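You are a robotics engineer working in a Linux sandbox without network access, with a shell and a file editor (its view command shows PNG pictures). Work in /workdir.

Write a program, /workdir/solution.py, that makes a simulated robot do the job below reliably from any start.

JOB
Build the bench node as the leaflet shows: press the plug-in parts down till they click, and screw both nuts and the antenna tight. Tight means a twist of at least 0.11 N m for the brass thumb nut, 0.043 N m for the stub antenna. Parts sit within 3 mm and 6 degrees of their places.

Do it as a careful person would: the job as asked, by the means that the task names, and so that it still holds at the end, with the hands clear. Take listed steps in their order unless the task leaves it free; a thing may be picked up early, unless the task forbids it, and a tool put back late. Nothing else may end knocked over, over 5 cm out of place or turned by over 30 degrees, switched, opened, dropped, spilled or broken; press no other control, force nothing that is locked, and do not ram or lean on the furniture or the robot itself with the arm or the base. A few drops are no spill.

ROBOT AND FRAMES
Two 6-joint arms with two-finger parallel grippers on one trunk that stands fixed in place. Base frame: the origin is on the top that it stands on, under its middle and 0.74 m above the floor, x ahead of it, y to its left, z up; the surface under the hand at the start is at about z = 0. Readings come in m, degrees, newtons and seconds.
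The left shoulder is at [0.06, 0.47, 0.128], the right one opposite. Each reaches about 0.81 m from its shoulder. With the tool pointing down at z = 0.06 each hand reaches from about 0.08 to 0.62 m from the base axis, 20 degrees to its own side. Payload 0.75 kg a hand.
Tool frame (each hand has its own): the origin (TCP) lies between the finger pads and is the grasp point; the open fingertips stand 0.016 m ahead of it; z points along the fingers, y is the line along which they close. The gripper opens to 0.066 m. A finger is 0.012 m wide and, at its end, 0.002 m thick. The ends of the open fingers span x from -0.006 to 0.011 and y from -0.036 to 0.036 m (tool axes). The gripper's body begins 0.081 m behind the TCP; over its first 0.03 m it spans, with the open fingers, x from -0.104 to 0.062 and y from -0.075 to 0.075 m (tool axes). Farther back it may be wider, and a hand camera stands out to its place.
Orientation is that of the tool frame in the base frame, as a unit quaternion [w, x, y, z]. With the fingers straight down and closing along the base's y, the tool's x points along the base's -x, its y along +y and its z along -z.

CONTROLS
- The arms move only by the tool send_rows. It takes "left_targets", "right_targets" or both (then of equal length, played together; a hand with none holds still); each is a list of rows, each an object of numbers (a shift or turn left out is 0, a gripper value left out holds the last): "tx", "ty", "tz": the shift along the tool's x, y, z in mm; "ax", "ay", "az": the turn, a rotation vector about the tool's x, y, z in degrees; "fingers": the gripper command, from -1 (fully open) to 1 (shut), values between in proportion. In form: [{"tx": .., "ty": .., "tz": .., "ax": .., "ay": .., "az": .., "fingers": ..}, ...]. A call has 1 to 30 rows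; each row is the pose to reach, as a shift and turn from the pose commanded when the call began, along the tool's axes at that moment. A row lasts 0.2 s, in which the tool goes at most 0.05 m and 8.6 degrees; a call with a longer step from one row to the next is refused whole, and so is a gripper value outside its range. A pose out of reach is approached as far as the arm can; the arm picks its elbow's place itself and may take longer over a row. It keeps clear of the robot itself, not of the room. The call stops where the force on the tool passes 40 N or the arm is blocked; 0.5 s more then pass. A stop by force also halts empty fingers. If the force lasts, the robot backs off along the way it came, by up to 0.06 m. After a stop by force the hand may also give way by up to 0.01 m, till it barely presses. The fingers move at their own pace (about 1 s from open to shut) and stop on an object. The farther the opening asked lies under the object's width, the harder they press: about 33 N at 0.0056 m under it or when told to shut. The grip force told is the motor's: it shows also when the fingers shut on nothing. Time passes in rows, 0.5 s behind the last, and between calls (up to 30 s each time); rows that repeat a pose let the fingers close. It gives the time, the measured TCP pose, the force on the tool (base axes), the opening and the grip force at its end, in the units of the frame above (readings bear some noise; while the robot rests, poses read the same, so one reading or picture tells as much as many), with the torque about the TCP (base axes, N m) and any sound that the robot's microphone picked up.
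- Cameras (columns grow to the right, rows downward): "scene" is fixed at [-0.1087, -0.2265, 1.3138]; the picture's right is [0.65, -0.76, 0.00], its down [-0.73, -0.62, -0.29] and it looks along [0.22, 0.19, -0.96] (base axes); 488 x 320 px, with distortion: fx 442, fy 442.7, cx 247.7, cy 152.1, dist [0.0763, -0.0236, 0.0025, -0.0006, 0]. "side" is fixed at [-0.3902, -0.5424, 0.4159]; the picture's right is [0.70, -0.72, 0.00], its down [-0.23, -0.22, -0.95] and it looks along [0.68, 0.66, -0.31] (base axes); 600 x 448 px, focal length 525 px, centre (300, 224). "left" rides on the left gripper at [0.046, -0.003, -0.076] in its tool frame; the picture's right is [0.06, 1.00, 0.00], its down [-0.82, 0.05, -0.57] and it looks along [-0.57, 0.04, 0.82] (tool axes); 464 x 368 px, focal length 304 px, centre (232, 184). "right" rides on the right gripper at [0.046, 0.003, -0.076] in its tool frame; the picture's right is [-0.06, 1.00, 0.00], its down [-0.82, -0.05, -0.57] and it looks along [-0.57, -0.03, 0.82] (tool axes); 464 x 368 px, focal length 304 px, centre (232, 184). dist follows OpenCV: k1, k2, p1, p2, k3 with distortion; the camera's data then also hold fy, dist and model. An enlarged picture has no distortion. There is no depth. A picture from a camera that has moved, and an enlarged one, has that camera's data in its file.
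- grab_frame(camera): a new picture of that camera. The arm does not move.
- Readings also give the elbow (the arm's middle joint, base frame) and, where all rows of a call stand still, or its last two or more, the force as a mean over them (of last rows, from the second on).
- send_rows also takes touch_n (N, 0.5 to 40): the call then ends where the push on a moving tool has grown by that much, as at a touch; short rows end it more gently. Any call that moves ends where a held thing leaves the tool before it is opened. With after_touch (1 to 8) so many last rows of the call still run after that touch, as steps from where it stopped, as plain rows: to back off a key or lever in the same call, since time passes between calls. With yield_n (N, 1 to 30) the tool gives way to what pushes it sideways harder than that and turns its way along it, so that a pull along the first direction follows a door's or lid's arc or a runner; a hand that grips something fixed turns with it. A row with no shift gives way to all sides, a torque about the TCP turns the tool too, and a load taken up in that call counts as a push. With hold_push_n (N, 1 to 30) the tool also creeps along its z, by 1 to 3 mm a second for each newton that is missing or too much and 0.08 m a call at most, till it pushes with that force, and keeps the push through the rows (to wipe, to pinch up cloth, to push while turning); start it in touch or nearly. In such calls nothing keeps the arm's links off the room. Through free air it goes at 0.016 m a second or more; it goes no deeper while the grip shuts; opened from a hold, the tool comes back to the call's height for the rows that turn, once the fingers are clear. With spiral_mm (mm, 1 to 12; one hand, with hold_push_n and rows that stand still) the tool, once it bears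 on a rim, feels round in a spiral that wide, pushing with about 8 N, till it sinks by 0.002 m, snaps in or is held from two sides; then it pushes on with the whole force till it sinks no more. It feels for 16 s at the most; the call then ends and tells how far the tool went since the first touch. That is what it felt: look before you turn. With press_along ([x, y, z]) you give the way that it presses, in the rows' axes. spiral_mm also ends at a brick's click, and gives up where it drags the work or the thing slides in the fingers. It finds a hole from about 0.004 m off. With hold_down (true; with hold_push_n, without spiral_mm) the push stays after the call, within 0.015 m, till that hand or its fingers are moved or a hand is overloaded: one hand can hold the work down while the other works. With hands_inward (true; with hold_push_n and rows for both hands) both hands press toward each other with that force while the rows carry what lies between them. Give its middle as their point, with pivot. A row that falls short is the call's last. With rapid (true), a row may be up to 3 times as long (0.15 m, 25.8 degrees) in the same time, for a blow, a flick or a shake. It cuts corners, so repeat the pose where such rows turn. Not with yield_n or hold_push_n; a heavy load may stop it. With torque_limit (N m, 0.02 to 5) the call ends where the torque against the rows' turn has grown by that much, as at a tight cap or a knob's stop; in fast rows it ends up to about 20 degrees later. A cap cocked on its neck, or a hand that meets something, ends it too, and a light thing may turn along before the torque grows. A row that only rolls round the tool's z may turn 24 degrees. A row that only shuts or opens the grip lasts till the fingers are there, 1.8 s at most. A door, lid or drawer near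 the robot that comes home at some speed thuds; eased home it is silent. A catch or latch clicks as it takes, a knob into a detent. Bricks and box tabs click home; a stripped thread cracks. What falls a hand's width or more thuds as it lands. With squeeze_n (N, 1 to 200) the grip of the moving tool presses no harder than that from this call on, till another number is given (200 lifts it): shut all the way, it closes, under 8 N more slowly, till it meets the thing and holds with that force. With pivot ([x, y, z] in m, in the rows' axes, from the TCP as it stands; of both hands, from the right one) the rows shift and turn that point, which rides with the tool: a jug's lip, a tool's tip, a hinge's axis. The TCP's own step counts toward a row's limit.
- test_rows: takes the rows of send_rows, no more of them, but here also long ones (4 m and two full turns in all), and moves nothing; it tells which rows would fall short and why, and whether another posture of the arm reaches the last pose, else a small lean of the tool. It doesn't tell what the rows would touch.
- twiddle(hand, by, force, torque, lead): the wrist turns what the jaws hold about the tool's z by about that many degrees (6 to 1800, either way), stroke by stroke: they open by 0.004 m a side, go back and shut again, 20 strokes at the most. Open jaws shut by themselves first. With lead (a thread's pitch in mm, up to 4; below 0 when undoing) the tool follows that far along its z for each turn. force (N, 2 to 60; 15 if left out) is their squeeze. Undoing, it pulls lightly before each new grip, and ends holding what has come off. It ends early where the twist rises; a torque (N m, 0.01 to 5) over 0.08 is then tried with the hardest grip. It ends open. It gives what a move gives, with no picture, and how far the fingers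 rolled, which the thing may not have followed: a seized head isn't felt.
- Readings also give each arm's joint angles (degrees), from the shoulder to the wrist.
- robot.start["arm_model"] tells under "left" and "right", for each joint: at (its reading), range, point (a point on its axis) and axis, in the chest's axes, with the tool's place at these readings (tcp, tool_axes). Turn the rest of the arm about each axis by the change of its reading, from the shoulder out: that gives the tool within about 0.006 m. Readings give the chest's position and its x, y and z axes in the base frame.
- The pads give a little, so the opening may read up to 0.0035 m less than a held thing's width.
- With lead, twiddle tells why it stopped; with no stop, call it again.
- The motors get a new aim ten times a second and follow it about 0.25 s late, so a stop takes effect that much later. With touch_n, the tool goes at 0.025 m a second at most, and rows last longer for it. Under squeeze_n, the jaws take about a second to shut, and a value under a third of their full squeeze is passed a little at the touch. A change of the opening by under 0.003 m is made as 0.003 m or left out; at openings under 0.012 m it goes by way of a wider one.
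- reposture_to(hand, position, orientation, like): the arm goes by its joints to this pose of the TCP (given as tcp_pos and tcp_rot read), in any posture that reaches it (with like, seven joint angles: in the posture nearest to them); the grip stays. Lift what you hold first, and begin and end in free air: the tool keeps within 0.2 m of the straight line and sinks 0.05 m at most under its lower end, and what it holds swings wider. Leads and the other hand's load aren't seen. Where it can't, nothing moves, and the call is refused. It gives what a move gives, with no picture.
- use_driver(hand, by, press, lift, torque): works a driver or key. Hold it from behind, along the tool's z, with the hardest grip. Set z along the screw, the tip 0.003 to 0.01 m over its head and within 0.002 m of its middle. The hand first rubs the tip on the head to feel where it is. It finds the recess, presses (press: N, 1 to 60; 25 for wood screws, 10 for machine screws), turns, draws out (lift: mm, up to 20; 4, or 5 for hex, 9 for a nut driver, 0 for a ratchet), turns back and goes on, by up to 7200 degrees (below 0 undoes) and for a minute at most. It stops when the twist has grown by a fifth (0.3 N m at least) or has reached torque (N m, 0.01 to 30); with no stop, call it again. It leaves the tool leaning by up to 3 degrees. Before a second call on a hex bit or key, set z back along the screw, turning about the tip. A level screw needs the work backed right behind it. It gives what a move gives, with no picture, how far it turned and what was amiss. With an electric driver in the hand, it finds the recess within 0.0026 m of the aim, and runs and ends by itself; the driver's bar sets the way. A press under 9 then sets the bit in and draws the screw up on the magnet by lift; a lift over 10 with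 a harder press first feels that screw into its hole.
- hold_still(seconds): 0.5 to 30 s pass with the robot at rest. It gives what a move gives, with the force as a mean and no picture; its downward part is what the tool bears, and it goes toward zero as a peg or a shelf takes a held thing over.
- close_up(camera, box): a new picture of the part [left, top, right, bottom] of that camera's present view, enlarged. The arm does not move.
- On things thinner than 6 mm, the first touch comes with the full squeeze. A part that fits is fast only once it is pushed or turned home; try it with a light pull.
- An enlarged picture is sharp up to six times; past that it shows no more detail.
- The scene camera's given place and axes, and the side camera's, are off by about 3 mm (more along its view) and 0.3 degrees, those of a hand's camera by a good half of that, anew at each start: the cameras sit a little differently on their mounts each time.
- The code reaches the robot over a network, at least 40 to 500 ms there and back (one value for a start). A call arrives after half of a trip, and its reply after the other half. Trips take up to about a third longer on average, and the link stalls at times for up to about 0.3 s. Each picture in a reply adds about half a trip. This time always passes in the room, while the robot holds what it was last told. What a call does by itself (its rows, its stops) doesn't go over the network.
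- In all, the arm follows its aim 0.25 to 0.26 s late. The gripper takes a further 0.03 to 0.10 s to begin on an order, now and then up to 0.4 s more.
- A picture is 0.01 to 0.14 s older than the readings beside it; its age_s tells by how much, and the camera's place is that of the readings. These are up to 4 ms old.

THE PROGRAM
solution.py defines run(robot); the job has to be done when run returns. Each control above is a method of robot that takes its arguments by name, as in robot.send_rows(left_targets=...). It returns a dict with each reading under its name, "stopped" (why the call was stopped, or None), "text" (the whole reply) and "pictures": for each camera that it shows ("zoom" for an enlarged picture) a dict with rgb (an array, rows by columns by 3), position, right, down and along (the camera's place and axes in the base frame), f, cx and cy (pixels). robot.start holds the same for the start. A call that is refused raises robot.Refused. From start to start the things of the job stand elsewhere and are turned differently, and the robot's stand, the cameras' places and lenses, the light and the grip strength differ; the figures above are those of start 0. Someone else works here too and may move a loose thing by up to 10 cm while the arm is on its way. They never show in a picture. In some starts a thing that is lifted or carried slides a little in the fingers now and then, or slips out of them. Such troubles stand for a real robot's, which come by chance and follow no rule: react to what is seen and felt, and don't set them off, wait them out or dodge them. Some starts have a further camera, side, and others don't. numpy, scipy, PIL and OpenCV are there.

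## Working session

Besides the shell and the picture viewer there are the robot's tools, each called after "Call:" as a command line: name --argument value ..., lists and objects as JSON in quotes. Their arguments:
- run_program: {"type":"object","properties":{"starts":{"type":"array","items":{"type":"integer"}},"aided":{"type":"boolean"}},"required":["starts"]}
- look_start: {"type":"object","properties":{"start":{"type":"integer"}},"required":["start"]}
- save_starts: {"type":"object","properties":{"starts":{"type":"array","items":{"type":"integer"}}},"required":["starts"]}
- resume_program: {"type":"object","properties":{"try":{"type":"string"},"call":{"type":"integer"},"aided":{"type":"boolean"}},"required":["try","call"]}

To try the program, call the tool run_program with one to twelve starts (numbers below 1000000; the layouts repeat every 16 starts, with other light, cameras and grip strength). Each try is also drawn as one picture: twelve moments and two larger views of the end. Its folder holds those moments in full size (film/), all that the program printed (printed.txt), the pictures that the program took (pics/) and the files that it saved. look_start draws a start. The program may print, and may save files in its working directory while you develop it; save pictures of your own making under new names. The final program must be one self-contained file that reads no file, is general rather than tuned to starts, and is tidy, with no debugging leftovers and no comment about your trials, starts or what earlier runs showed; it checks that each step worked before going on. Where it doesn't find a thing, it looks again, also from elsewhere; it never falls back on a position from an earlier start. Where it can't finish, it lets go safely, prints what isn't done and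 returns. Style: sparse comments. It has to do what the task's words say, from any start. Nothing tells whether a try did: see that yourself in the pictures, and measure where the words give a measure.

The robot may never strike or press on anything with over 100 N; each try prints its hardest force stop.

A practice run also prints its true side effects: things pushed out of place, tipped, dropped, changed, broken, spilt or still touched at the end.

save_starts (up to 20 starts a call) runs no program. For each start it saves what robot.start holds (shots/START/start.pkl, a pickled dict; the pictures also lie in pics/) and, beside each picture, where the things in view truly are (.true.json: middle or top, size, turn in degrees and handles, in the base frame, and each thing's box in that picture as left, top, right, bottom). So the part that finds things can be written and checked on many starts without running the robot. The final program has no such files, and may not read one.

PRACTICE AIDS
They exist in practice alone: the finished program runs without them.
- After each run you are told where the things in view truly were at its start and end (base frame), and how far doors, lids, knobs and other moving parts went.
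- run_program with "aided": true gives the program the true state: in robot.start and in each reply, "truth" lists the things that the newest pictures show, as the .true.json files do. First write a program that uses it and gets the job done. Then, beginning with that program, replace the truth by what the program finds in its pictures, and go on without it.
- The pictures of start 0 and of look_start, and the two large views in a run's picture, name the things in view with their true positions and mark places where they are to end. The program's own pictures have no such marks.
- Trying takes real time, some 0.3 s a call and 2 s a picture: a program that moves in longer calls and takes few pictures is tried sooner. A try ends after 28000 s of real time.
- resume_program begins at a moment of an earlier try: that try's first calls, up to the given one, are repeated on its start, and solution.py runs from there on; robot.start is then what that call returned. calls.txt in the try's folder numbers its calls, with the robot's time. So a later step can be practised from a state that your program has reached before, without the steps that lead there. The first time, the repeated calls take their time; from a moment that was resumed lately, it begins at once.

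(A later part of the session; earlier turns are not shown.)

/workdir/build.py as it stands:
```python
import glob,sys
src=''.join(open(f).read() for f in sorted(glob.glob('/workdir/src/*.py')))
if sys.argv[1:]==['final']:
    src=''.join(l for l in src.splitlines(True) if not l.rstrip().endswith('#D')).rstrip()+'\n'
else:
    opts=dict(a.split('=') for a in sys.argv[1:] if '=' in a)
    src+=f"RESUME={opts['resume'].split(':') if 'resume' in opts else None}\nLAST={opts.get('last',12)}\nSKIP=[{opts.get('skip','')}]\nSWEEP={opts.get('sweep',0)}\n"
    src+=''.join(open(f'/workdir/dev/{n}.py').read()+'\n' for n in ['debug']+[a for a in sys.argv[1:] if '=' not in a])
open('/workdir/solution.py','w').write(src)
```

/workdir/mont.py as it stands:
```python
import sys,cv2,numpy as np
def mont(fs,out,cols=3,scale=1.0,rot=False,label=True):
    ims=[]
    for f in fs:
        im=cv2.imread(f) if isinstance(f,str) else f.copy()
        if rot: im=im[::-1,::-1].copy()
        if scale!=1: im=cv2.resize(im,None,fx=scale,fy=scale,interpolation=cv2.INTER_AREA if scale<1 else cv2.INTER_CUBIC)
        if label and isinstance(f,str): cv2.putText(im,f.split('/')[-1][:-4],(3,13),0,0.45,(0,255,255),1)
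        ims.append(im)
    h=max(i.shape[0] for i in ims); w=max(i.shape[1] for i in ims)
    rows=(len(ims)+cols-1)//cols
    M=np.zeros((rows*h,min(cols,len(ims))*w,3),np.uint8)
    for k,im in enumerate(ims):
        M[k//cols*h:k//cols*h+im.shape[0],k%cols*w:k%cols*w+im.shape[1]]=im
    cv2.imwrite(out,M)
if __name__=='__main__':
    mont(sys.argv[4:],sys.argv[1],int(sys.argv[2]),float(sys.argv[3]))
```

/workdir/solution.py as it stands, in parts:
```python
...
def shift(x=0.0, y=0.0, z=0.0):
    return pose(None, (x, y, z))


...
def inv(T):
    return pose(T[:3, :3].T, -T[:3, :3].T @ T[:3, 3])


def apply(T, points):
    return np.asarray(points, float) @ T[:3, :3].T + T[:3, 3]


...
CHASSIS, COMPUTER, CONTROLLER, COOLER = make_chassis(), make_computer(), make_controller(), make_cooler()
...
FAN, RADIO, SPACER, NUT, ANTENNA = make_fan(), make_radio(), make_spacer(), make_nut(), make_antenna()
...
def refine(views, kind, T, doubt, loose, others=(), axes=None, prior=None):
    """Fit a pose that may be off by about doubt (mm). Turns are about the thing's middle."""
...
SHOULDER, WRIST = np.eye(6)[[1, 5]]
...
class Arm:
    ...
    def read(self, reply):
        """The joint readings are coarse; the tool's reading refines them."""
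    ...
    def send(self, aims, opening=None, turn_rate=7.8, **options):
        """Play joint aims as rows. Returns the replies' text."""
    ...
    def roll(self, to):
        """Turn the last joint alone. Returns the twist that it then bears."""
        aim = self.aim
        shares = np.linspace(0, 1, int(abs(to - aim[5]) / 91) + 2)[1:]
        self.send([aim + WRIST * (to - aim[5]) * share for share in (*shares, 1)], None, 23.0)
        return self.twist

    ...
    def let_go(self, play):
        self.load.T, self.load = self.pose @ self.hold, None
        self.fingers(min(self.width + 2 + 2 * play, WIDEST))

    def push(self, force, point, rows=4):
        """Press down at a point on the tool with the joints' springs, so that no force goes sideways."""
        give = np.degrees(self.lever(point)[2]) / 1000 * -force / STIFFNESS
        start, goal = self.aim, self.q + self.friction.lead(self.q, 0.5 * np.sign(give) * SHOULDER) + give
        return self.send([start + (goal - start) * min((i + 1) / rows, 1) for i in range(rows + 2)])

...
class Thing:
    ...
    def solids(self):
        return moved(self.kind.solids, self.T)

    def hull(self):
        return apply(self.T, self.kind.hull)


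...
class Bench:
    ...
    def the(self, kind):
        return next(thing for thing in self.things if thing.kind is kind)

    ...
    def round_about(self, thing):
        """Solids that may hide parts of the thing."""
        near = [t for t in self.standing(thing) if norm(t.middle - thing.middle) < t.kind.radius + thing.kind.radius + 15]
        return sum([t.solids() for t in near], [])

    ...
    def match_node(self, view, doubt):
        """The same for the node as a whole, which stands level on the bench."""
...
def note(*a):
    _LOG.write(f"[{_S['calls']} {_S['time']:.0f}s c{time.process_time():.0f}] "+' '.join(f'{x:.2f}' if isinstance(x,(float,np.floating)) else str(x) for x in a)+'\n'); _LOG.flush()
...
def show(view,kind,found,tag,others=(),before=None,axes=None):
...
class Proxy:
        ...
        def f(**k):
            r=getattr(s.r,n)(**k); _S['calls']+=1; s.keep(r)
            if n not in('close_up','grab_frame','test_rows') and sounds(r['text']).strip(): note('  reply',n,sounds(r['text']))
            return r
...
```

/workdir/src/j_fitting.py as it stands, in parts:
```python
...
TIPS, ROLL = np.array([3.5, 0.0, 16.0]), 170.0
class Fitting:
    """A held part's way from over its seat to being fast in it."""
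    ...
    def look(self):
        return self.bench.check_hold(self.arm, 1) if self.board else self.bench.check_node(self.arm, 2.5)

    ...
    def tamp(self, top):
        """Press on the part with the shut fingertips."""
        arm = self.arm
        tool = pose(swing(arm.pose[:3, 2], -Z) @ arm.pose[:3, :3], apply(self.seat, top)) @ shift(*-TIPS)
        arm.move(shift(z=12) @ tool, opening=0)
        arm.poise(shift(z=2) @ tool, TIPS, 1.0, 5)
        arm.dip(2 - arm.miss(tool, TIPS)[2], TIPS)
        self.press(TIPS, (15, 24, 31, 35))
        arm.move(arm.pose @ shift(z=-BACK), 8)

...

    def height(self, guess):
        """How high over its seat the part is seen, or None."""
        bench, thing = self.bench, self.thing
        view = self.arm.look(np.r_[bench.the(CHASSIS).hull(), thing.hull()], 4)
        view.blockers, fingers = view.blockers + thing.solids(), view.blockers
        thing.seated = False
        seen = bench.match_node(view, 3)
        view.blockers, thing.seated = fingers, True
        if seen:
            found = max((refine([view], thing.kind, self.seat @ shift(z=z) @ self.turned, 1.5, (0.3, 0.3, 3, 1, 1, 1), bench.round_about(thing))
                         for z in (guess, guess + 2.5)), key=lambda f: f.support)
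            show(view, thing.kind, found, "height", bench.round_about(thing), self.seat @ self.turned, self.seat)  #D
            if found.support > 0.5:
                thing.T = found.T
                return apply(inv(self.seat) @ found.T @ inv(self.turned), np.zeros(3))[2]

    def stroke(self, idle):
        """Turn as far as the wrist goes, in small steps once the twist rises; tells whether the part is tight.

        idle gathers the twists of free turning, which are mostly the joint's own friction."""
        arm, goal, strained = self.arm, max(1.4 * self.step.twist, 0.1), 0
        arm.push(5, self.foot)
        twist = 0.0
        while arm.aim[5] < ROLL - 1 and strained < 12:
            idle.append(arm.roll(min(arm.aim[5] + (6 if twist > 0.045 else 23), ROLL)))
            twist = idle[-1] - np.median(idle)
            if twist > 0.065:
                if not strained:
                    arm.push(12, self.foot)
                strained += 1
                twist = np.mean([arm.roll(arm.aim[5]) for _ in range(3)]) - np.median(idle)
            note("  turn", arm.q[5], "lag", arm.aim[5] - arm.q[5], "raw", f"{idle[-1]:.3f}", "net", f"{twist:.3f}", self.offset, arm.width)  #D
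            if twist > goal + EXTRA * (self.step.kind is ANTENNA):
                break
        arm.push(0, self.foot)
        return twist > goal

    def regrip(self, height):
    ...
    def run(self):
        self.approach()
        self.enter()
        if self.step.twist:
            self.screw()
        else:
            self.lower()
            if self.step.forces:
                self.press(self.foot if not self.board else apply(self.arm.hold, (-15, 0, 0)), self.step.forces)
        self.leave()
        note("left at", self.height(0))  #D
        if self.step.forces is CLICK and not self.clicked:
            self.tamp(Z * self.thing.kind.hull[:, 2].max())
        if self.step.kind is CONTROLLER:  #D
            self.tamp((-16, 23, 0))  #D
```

```bash
cd /workdir && cat dev/debug.py dev/aided.py dev/load.py lg.sh truthtab.py
```

```text
import pickle,time,re,os,traceback
np.set_printoptions(precision=2,suppress=True,linewidth=250)
_LOG=open('log.txt','w'); _N=[0]; _S={'calls':0,'time':0,'truth':{}}
os.makedirs('dbg',exist_ok=True)
def note(*a):
    _LOG.write(f"[{_S['calls']} {_S['time']:.0f}s c{time.process_time():.0f}] "+' '.join(f'{x:.2f}' if isinstance(x,(float,np.floating)) else str(x) for x in a)+'\n'); _LOG.flush()
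def sounds(text):
    return ' | '.join(l for l in text.split('\n') if not re.match(r'(time|left_|right_|chest|(left|right) joints allow|stops so far)',l))
def _save(im,tag):
    _N[0]+=1; cv2.imwrite(f'dbg/{_N[0]:03d}_{tag}.jpg',im,[cv2.IMWRITE_JPEG_QUALITY,88]); return _N[0]
def show(view,kind,found,tag,others=(),before=None,axes=None):
    im=np.ascontiguousarray(view.rgb[...,::-1]).astype(np.uint8)
    for u in view.edges(kind.solids,found.T,others,5)[1]: cv2.circle(im,(int(u[0]*16),int(u[1]*16)),10,(255,0,255),-1,cv2.LINE_AA,4)
    cv2.putText(im,f'{found.support:.2f} {found.score:.2f}',(3,360),0,.5,(0,255,255))
    n=_save(im,tag); extra=()
    if before is not None:
        A=np.eye(3) if axes is None else axes[:3,:3].T
        extra=('d',A@(apply(found.T,kind.middle)-apply(before,kind.middle)),A@rotvec(found.T@inv(before)))
    note(f'#{n}',tag,kind.name,'sup',found.support,'len',int(found.length),*extra)
def snapshot(arm,tag):
    _save(np.ascontiguousarray(arm.snap((100,30,364,240))[0]['rgb'][...,::-1]),tag)
class Proxy:
    def __init__(s,r): s.r=r; s.start=r.start; s.Refused=r.Refused; s.keep(r.start)
    def keep(s,r):
        _S['time']=r.get('time',_S['time'])
        for t in r.get('truth',[]) or []: _S['truth'][(t['name'],tuple(t['centre']))]=t
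    def __getattr__(s,n):
        def f(**k):
            r=getattr(s.r,n)(**k); _S['calls']+=1; s.keep(r)
            if n not in('close_up','grab_frame','test_rows') and sounds(r['text']).strip(): note('  reply',n,sounds(r['text']))
            return r
        return f
ALLKINDS=[k for k in list(globals().values()) if isinstance(k,Kind)]
class _P(pickle.Pickler):
    def persistent_id(s,o):
        if isinstance(o,Kind): return o.name
        if isinstance(o,Proxy): return 'robot'
        if isinstance(o,type) and o.__name__ in('Job','Arm','Thing','Friction'): return 'class '+o.__name__
def checkpoint(job,tag):
    job.arms[0].robot.hold_still(seconds=0.5)
    g=job.ground; job.ground=None
    with open(f'state_{tag}.pkl','wb') as f: _P(f).dump((job,_S['calls']))
    job.ground=g; note('checkpoint',tag,'call',_S['calls'])
def restore(robot,path):
    px=Proxy(robot)
    class U(pickle.Unpickler):
        def persistent_load(s,i):
            return px if i=='robot' else globals()[i[6:]] if i.startswith('class ') else next(k for k in ALLKINDS if k.name==i)
    job,_S['calls']=U(open(path,'rb')).load(); job.ground=fixtures(); return job
_TR=open('trace.txt','w')
def trace(arm,start,goal,way):
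    _TR.write(f"{_S['calls']} {arm.side[0]} d {goal-start} way {np.round(way).astype(int)} err {arm.q-goal} mm {(arm.pose@shift(*PAD)-arm.pose_at(goal)@shift(*PAD))[:3,3]} st {arm.friction.state[6:]}\n"); _TR.flush()
os.makedirs('nodes',exist_ok=True)
def keep_node(job,v):
    with open(f'nodes/{_N[0]+1:03d}.pkl','wb') as f: pickle.dump(dict(png=cv2.imencode('.png',v.rgb.astype(np.uint8))[1],f=v.f,cx=v.centre[0]+.5,cy=v.centre[1]+.5,T=v.T,bench=v.bench,blockers=[b.corners for b in v.blockers],things=[(t.kind.name,t.T) for t in job.things if t.seated]),f)
NAMES={'node chassis':CHASSIS,'computer board':COMPUTER,'controller board':CONTROLLER,'nylon spacer':SPACER,'chip cooler':COOLER,'brass thumb nut':NUT,'four-pole plug':GREEN,'three-pole plug':ORANGE,'radio module':RADIO,'clip-in fan':FAN,'stub antenna':ANTENNA,'board rest':REST,'peg block':PEGS}
def true_pose(k,t):
    R=rot(Z*t['yaw'])@(rot(X*t['tilt']) if k is CONTROLLER else rot(Y*-90) if t['tilt']>45 else np.eye(3))
    T=pose(R,np.array(t['centre'])*1000+0.5*Z-R@k.middle)
    if k is COMPUTER: T[2,3]=23.6
    return T
def from_truth(job):
    for t in _S['truth'].values():
        k=NAMES.get(t['name']); th=next((x for x in job.things if x.kind is k and x.T is None),None)
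        if th is not None: th.T=true_pose(k,t)
    note('missing',[x.kind.name for x in job.things if x.T is None])
def first_look(job,th):
    arm=next((a for a in job.arms[::-1 if th.T[1,3]>0 else 1] if not a.load)); T,_=best_viewpoint(arm,job.relief(),th.middle,230); job.travel(arm,T); v=arm.look(th.hull(),10)
    c=shift(*th.middle); f=search(v,th.kind,[c@turn(Z*a)@inv(c)@th.T for a in range(0,360,10 if th.kind in(ORANGE,GREEN) else 90)],8,ON_BENCH,tries=6)
    show(v,th.kind,f,'first',(),th.T); job.place(th,f.T)
def relocate(job,th):
    for a in job.arms: job.park(a)
    _S['truth']={}; job.arms[0].robot.grab_frame(camera='scene')
    ts=[true_pose(th.kind,t) for t in _S['truth'].values() if NAMES.get(t['name']) is th.kind]
    job.place(th,min(ts,key=lambda T:min(100,norm(T[:3,3]-th.T[:3,3]))+T[2,3])); note('relocated',th.kind.name,th.T[:3,3]); first_look(job,th)
def keep_view(v,tag):
    with open(f'view_{tag}.pkl','wb') as f: pickle.dump(dict(rgb=v.rgb.astype(np.uint8),f=v.f,cx=v.centre[0]+.5,cy=v.centre[1]+.5,T=v.T,bench=v.bench,tool=v.tool,width=v.width),f)
EXTRA=0.3
_v=Arm.view
def _view(s,p,q,w):
    v=_v(s,p,q,w); v.tool=s.pose_at(q); v.width=w; return v
Arm.view=_view
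def run(robot):
    try:
        if RESUME: job=restore(robot,f'/workdir/runs/{RESUME[0]}/state_{RESUME[1]}.pkl'); first=int(RESUME[1])
        else:
            job=Job(Proxy(robot)); first=0
            for a in job.arms: job.park(a)
            job.arms[0].robot.grab_frame(camera='scene')
            for n,v in zip(range(2),job.sweep(np.exp(-(norm(CELLS-(260,0,0),axis=1)/250)**2))): keep_view(v,f'raw{n}')
            from_truth(job)
            job.calibrate()
            for n,v in enumerate(job.sweep(np.ones(len(CELLS))) if SWEEP else ()): keep_view(v,f'cal{n}')
            from_truth2=[(t['name'],t['centre'],t['yaw'],t['tilt']) for t in _S['truth'].values()]; pickle.dump(from_truth2,open('truth.pkl','wb'))
            job.ground=fixtures()
            for t in _S['truth'].values():
                if t['name']=='locking bar': x,y=np.array(t['centre'][:2])*1000; paint_on(job.ground,np.array(layer(rect(x,y,24,130),0)),14)
            if LAST:
                for th in job.things:
                    if th.kind in(ORANGE,GREEN,CONTROLLER,FAN,CHASSIS)[2*(LAST<8):] and th.T is not None: first_look(job,th)
        for n,step in list(enumerate(STEPS))[first:LAST]:
            if n in SKIP: continue
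            checkpoint(job,n); note('=====',step.kind.name); job.do(step)
        checkpoint(job,LAST)
    except Exception: note(traceback.format_exc())
import glob,pickle
exec(''.join(open(f).read() for f in sorted(glob.glob('/workdir/src/*.py'))))
np.set_printoptions(precision=2,suppress=True,linewidth=220)
def note(*a): pass
def show(*a,**k): pass
def plot(series,out,cols=6,size=300):
    ims=[]
    for title,sets,lim in series:
        im=np.full((size,size,3),255,np.uint8); (x0,x1),(y0,y1)=lim
        P=lambda x,y:(int((x-x0)/(x1-x0)*size),int(size-(y-y0)/(y1-y0)*size))
        cv2.line(im,P(x0,0),P(x1,0),(200,200,200)); cv2.line(im,P(0,y0),P(0,y1),(200,200,200)); cv2.rectangle(im,(0,0),(size-1,size-1),0)
        for (xs,ys),c in zip(sets,[(255,0,0),(0,0,255),(0,160,0),(0,0,0)]):
            for x,y in zip(xs,ys): cv2.circle(im,P(x,y),2,c,-1)
        cv2.putText(im,f'{title} {lim}',(3,12),0,.38,0); ims.append(im)
    while len(ims)%cols: ims.append(ims[0]*0)
    cv2.imwrite(out,np.vstack([np.hstack(ims[i:i+cols]) for i in range(0,len(ims),cols)]))
def gravity(h,q):
    T,P,A=chain(h,q); m=[0,0.8,0.35,0.4,0.2,0.6]
    c=[P[0],(P[1]+P[2])/2,(P[2]+P[3])/2,(P[3]+P[4])/2,(P[4]+P[5])/2,apply(T,(-10,0,-90))]
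    return np.array([sum(A[j]@np.cross(c[k]-P[j],-Z*9.81*m[k]) for k in range(j,6)) for j in range(6)])/1000
def state(path):
    ALL=[k for k in list(globals().values()) if isinstance(k,Kind)]
    class U(pickle.Unpickler):
        def persistent_load(s,i):
            return None if i=='robot' else globals()[i[6:]] if i.startswith('class ') else next(k for k in ALL if k.name==i)
    job,n=U(open(path,'rb')).load(); job.ground=fixtures(); return job
def keep_node(*a): pass
#!/bin/bash
# lg.sh RUN START N : last N useful lines
sed 's/^\[\([0-9]*\) [0-9]*s c[0-9]*\]/\1/' runs/$1_start$2/log.txt | grep -v -E "poise|^  File|^    [a-z~^A-Z]|^ *[~^]+$|Traceback" | cut -c1-150 | sed 's/  */ /g' | tail -n $3
import json,glob,sys
for s in map(int,sys.argv[1:]):
    T={}
    cams=[]
    for f in sorted(glob.glob(f'shots/{s}/pics/*.true.json')):
        cams.append(f.split('_')[-1].split('.')[0])
        for t in json.load(open(f))['things']:
            T[(t['name'],tuple(t['centre']))]=t
    print('==',s,cams)
    print('; '.join(f"{k[0].replace('brass thumb ','').replace('nylon ','').replace('node ','')} {int(k[1][0]*1000)},{int(k[1][1]*1000)},{int(k[1][2]*1000)} y{int(t['yaw'])}"+(f" t{t['tilt']}" if t['tilt'] else '') for k,t in sorted(T.items())))
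```

View /workdir/start0/pics/000_scene.png

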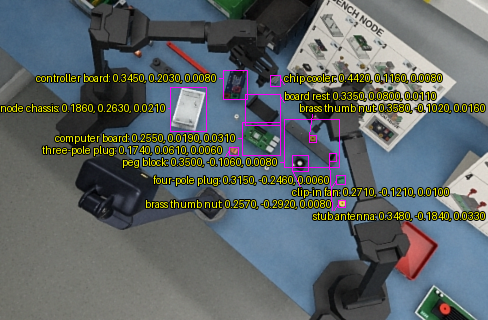

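```bash
cd /workdir && ./lg.sh 022 7 60; ls runs/022_start2/dbg | tail -8; ./lg.sh 022 2 25
```

```text
214 #64 check controller board sup 0.55 len 637 d [1.57 1.76 1.02] [-0.9 1.52 -3.88]
218 relocated controller board [364.34 60.01 19.73]
221 #65 first controller board sup 0.50 len 1277 d [ 0.44 -2.99 -1.9 ] [-3.04 3.06 0.08]
221 plan controller board right final True cost 0.16 0.00 lean 16.57 w 25
224 #66 check node sup 0.82 len 984 d [ 0.04 -0.2 -0.09] [ 0.02 -0.06 0.02]
226 #67 check node sup 0.79 len 1000 d [0.15 0.25 0.21] [ 0.02 0.05 -0. ]
228 #68 check controller board sup 0.54 len 638 d [1.69 1.5 1.08] [-0.69 1.4 -3.79]
232 relocated controller board [364.34 60.01 19.73]
235 #69 first controller board sup 0.50 len 1277 d [ 0.61 -3.02 -2.4 ] [-2.94 2.86 0.15]
235 plan controller board right final True cost 0.15 0.00 lean 16.56 w 25
238 #70 check node sup 0.82 len 999 d [-0.04 0.07 -0.26] [ 0.02 -0.06 -0.01]
240 #71 check node sup 0.79 len 1002 d [-0.06 -0.11 0.13] [-0.05 0.03 0.03]
242 #72 check controller board sup 0.53 len 640 d [1.49 1.67 1.64] [-0.88 1.69 -3.68]
246 relocated controller board [364.34 60.01 19.73]
249 #73 first controller board sup 0.50 len 1277 d [ 0.23 -2.87 -2.21] [-3.06 2.86 0.12]
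249 plan controller board right final True cost 0.15 0.00 lean 16.45 w 25
252 #74 check node sup 0.82 len 979 d [-0.03 0.18 -0.13] [ 0.05 -0.04 0.03]
254 #75 check node sup 0.78 len 1002 d [-0.02 -0.1 0.53] [-0.03 0.01 -0.09]
256 #76 check controller board sup 0.52 len 640 d [1.35 1.96 0.39] [-0.79 0.49 -4.61]
260 relocated controller board [364.34 60.01 19.73]
263 #77 first controller board sup 0.49 len 1278 d [ 0.59 -3.01 -1.99] [-3.11 2.91 0.14]
264 checkpoint 5 call 264
264 ===== nut
264 plan nut left final True cost 0.12 0.25 lean 0.00 w 20
266 #78 check nut sup 0.93 len 82 d [ 2.15 -3.32 -1.38] [ 0.02 -0.17 -0.3 ]
268 #79 check nut sup 0.93 len 86 d [-0.09 0.11 0.27] [ 0.02 -0.17 -2.08]
272 pick miss [ 0.48 0.05 -0.67] force [ 0.2 -0.3 1.9]
273 gripped nut 18.30 20 33.30 force [-2.1 1.19 3.18] moved [ 0.53 -0.17 0.04]
275 #80 hold nut sup 0.90 len 81 d [ 0.21 0.05 -0.26] [ 0.21 0.45 -0.28]
278 #81 hold nut sup 0.95 len 80 d [ 0.02 0.08 -0.42] [-0.04 -1.16 -0.02]
278 #82 check node sup 0.83 len 438 d [-1.05 0.06 -0.17] [-0.24 -0.03 -0.03]
281 #83 hold nut sup 0.95 len 79 d [-0.03 0.04 0.22] [-0.06 0.02 -0.02]
281 #84 check node sup 0.79 len 507 d [-0.28 -0.27 -0.04] [ 0.02 -0.01 -0.02]
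283 hover [0. 0.] [0.38 0.31 3.69] [-0.1 0.18 -0.37] [ 0. 1.3 -2.5]
284 dip [0.68 0.82 1.43] [-0.2 -0.5 0.9]
285 dip [0.22 1.2 0.46] [-0.5 2.8 4. ]
286 dip [ 0. 0.35 -1.71] [ 0.3 -2.9 7. ]
287 #85 hold nut sup 0.96 len 73 d [-1.1 -0. -0.02] [-0.06 0.09 0.02]
287 #86 check node sup 0.66 len 508 d [1.98 0.44 0.69] [ 0.62 0.74 -0.08]
287 dipped [ 0.75 -1.48 -2.72] [ 0.3 -2.9 7. ]
289 turn -115.70 lag 0.13 raw -0.009 net -0.049 [ 0.59 -1.65 4.4 ] 17.40
290 turn -92.71 lag 0.15 raw 0.023 net -0.017 [ 0.5 -1.8 4.27] 17.40
291 turn -69.74 lag 0.18 raw 0.038 net -0.002 [ 0.37 -1.62 4.18] 17.40
292 turn -46.83 lag 0.27 raw 0.023 net -0.017 [ 0.27 -1.57 4.12] 17.40
293 turn -24.01 lag 0.45 raw 0.042 net 0.002 [ 0.23 -1.6 4.04] 17.40
294 turn -0.84 lag 0.27 raw 0.062 net 0.022 [ 0.16 -1.51 3.96] 17.40
295 turn 22.01 lag 0.43 raw 0.042 net 0.002 [ 0.32 -1.49 3.79] 17.40
296 turn 45.19 lag 0.25 raw 0.019 net -0.021 [-0.09 -1.92 3.83] 17.40
297 turn 68.09 lag 0.34 raw 0.025 net -0.015 [ 0.11 -1.82 3.79] 17.40
298 turn 91.20 lag 0.24 raw 0.021 net -0.019 [ 0.11 -1.83 3.76] 17.40
299 turn 114.19 lag 0.24 raw 0.019 net -0.020 [ 0.19 -1.79 3.58] 17.40
300 turn 137.21 lag 0.22 raw 0.033 net -0.006 [ 0.29 -1.91 3.67] 17.40
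301 turn 160.10 lag 0.34 raw 0.017 net -0.019 [ 0.28 -1.89 3.47] 17.40
302 turn 169.67 lag 0.33 raw -0.002 net -0.035 [ 0.34 -1.81 3.38] 17.40
306 #87 check node sup 0.64 len 492 d [-0.68 1.6 0.04] [-0.84 -0.83 -1.44]
306 #88 height nut sup 0.50 len 79 d [ 0.55 -0.33 4.83] [0.41 0.39 0.02]
310 relocated chassis [ 198. -118. -0.2]
313 #89 first chassis sup 0.75 len 662 d [ 1.48 -1.57 -0.73] [ 0.27 -0.28 179.51]
<run_path>.Trouble: no grip takes the nut to its place

071_hold.jpg
072_check.jpg
073_hold.jpg
074_check.jpg
075_hold.jpg
076_check.jpg
077_check.jpg
078_first.jpg
271 dip [-1.14 -0.1 -0.83] [ 0.5 -3.9 3.1]
272 dip [-1.36 -0.13 -0.95] [-0.3 -0.4 7.7]
273 dip [-1.42 -0.15 -0.95] [ 0.5 -1.2 5.7]
274 #75 hold nut sup 0.92 len 75 d [-0.11 0.07 0.07] [-0.04 -0.21 -0.02]
274 #76 check node sup 0.72 len 469 d [-0.15 -0.36 0.05] [-0.09 0.08 0. ]
274 dipped [-1.62 -0.12 -1.01] [ 0.5 -1.2 5.7]
276 turn -125.48 lag 0.44 raw 0.058 net 0.018 [-1.34 0.27 6.14] 17.70
277 turn -102.41 lag 0.36 raw 0.054 net 0.014 [-0.89 0.48 6.21] 17.70
278 turn -79.28 lag 0.24 raw 0.055 net 0.015 [ 1.1 -0.27 4.84] 17.70
279 turn -56.47 lag 0.43 raw 0.053 net 0.013 [ 1.21 -0.85 4.39] 17.70
280 turn -33.69 lag 0.65 raw 0.070 net 0.024 [ 1.4 -1.49 4.35] 17.70
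281 turn -10.48 lag 0.44 raw 0.028 net -0.012 [ 1.32 -1.67 4.32] 17.70
282 turn 12.41 lag 0.55 raw 0.043 net 0.002 [ 1.27 -1.62 4.18] 17.70
283 turn 35.63 lag 0.33 raw 0.053 net 0.010 [ 1.25 -1.64 4.09] 17.70
284 turn 58.73 lag 0.22 raw 0.006 net -0.035 [ 1.24 -1.64 4. ] 17.70
285 turn 81.61 lag 0.35 raw 0.036 net -0.004 [ 1.09 -1.75 3.96] 17.70
286 turn 104.50 lag 0.46 raw 0.028 net -0.012 [ 0.98 -1.66 3.82] 17.70
287 turn 127.70 lag 0.25 raw 0.075 net 0.035 [ 0.8 -1.61 3.74] 17.70
288 turn 150.71 lag 0.25 raw 0.038 net -0.002 [ 0.73 -1.5 3.71] 17.70
289 turn 169.70 lag 0.30 raw 0.036 net -0.004 [ 0.65 -1.5 3.61] 17.70
293 #77 check node sup 0.57 len 461 d [-1.37 -0.15 0.48] [-0.4 1.57 -0.46]
297 relocated chassis [252. -28. -0.2]
299 #78 first chassis sup 0.71 len 700 d [ 1.44 -4.91 -0.4 ] [-0.09 0.31 -0.73]
<run_path>.Trouble: no grip takes the nut to its place
```

```bash
cd /workdir && python3 mont.py /tmp/m.png 3 1 runs/022_start2/dbg/076_check.jpg runs/022_start2/dbg/077_check.jpg runs/022_start7/dbg/086_check.jpg runs/022_start7/dbg/087_check.jpg runs/022_start7/dbg/088_height.jpg runs/022_start7/dbg/064_check.jpg runs/022_start7/dbg/065_first.jpg runs/022_start6/dbg/071_*.jpg runs/022_start6/dbg/072_*.jpg
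```

```text
(no output)
```

View /tmp/m.png

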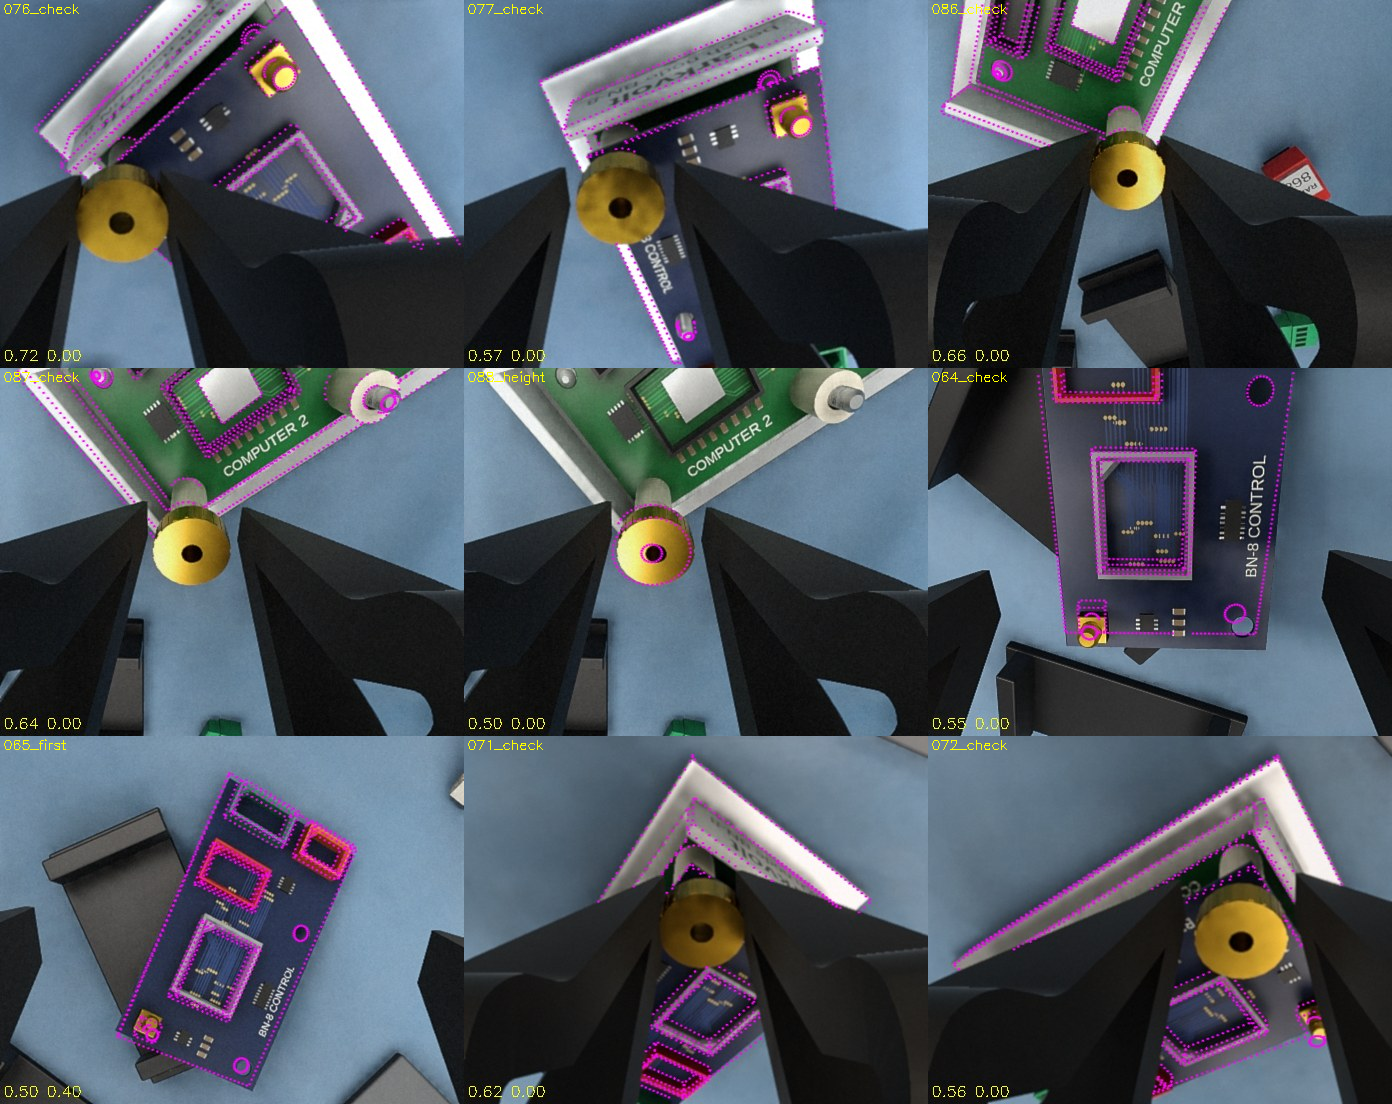

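```bash
cd /workdir && grep -E "cal |eye" runs/022_start13/log.txt | cut -c1-220 | sed 's/  */ /g' | tail -28
```

```text
[17 32s c2] eye right 0.70 [ 0.61 0.12 -5.56] [-0.04 -0.03 -0.01]
[18 32s c2] #1 cal computer board sup 0.78 len 942
[18 32s c2] cal right [-0. -0.75 -0.48 1.31 -2.32 -1.09] [250.39 104.23 23.6 ] [0.]
[20 37s c3] #2 cal computer board sup 0.79 len 1049
[20 37s c3] cal right [ 0.05 -0.7 -0.52 2.07 0.12 -5.78] [240.91 97.49 23.6 ] [ 1.35 10.74]
[24 56s c3] #3 cal computer board sup 0.72 len 922
[24 56s c3] cal right [ 0.06 -0.57 -0.59 2.03 -0.29 -5.59] [243.16 98.89 23.6 ] [ 5. 11.35 10.61]
[26 60s c3] #4 cal computer board sup 0.80 len 935
[26 60s c3] cal right [ 0.05 -0.76 0.02 2.33 -0.97 -5.32] [241.44 100.18 23.6 ] [ 7.57 23.89 29.93 47.3 ]
[29 69s c3] #5 cal computer board sup 0.85 len 865
[29 69s c3] cal right [ 0.1 -0.75 -0.06 2.41 -0.9 -5.18] [240.6 100.7 23.6] [ 4.76 29.57 36.42 56.67 37.44]
[31 75s c3] #6 cal computer board sup 0.78 len 942
[31 75s c3] cal right [ 0.02 -0.71 -0.15 2.34 -0.82 -5.05] [241.85 99.91 23.6 ] [ 7.55 28.62 27.34 69.09 41.44 11.06]
[34 85s c3] eye left 0.96 [-1.48 -1.06 2.34] [0.11 0.01 0.08]
[35 85s c3] #7 cal computer board sup 0.75 len 939
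[35 85s c3] cal left [ 1.21 -0.02 0.15 -2.7 -1.46 -0.32] [252.57 96.31 23.6 ] [ 7.74 28.67 27.26 69.36 41.71 10.8 0.15]
[38 98s c3] #8 cal computer board sup 0.81 len 1032
[38 98s c3] cal left [ 1.03 -0.03 -0.28 -1.79 -2.01 -0.04] [258.59 93.94 23.6 ] [ 8.09 24.41 26.02 70.18 47.03 10.25 5.76 29.31]
[42 116s c4] #9 cal computer board sup 0.72 len 978
[42 116s c4] cal left [ 1.24 0.03 -0.25 -2.53 -2.09 -0.81] [256.77 93.59 23.6 ] [11.67 15.13 23.64 72.11 84.74 9.39 6.17 27.68 14.37]
[44 121s c4] #10 cal computer board sup 0.79 len 1008
[44 121s c4] cal left [ 1.26 0.06 -0.26 -2.57 -2.13 -0.96] [257.09 93.36 23.6 ] [12.43 14.52 23.49 72.39 91.68 9.36 3.79 27.36 17.21 4.77]
[46 125s c4] #11 cal computer board sup 0.68 len 1023
[46 125s c4] cal left [ 1.28 0.11 -0.31 -2.59 -2.13 -1.03] [257.22 93.25 23.6 ] [12.85 14.26 23.44 72.55 95.41 9.35 2.81 29.46 18.89 3.04 4.53]
[48 129s c4] #12 cal computer board sup 0.80 len 1018
[48 129s c4] cal left [ 1.29 0.17 -0.36 -2.61 -2.1 -1.09] [257.17 93.15 23.6 ] [ 13.94 13.85 23.28 72.69 103.68 9.29 3.11 30.37 12.71 4.56 5.68 81.1 ]
```

```bash
cd /workdir && cp -r src old/src_ctx6 && python3 - <<'E'
import re
p='src/j_fitting.py'; s=open(p).read()
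s=s.replace("(15, 24, 31, 35)","(15, 23, 28, 31)")
s=s.replace('''        if self.step.kind is CONTROLLER:  #D
            self.tamp((-16, 23, 0))  #D
''','')
a=s.index("    def height(self, guess):"); b=s.index("    def stroke(")
s=s[:a]+'''    def height(self, guess):
        """How high over its seat the part is seen, or None."""
        bench, thing = self.bench, self.thing
        view = self.arm.look(np.r_[bench.the(CHASSIS).hull(), thing.hull()], 4)
        view.blockers, fingers = view.blockers + thing.solids(), view.blockers
        thing.seated = False
        slack = 0.4 if bench.match_node(view, 3) else 1.5
        view.blockers, thing.seated = fingers, True
        found = max((refine([view], thing.kind, self.seat @ shift(z=z) @ self.turned, 1.5, (slack, slack, 3, 1, 1, 1), bench.round_about(thing))
                     for z in (guess, guess + 2.5)), key=lambda f: f.support)
        show(view, thing.kind, found, "height", bench.round_about(thing), self.seat @ self.turned, self.seat)  #D
        if found.support > 0.5:
            thing.T = found.T
            return apply(inv(self.seat) @ found.T @ inv(self.turned), np.zeros(3))[2]

'''+s[b:]
open(p,'w').write(s)
E
cat > dev/x10.py <<'E'
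def _stroke(self,limit,rate):
    arm=self.arm; arm.push(7,self.foot); q0=arm.q[5]; stopped=False
    while arm.aim[5]<ROLL-1 and not stopped:
        aim=arm.aim; to=min(ROLL,aim[5]+rate*29.5); n=int((to-aim[5])/91)+1
        try: arm.send([aim+WRIST*(to-aim[5])*(i+1)/n for i in range(n)],None,rate*1.12,torque_limit=limit)
        except Trouble as t: stopped=True
    note('  stroke limit',limit,'turned',arm.q[5]-q0,'stopped',stopped,'raw',f'{arm.twist:.3f}',self.offset,arm.width,arm.force)
    if not stopped: arm.push(0,self.foot)
    return stopped
def _screw(self):
    height=self.step.depth-self.step.give; arm=self.arm
    limits=[0.06,0.09,0.09,0.12,0.12] if self.step.kind is NUT else [0.02,0.03,0.03,0.045,0.045,0.06,0.08,0.1,0.13]
    fresh=True
    for n in range(26):
        if _stroke(self,limits[0],11.3 if fresh else 5):
            if height<1.8: limits.pop(0); fresh=False
            if not limits: return
        elif not fresh: limits.pop(0)
        if not limits: return
        arm.let_go(3); arm.roll(-ROLL if fresh else 20)
        h=self.height(height-.7); height=max(height-.75,0) if h is None else h
        self.regrip(height)
        note('  width',arm.width)
Fitting.screw=_screw
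E
python3 build.py aided x10 && python3 -c "import ast;ast.parse(open('solution.py').read())"
```

```text
(no output)
```

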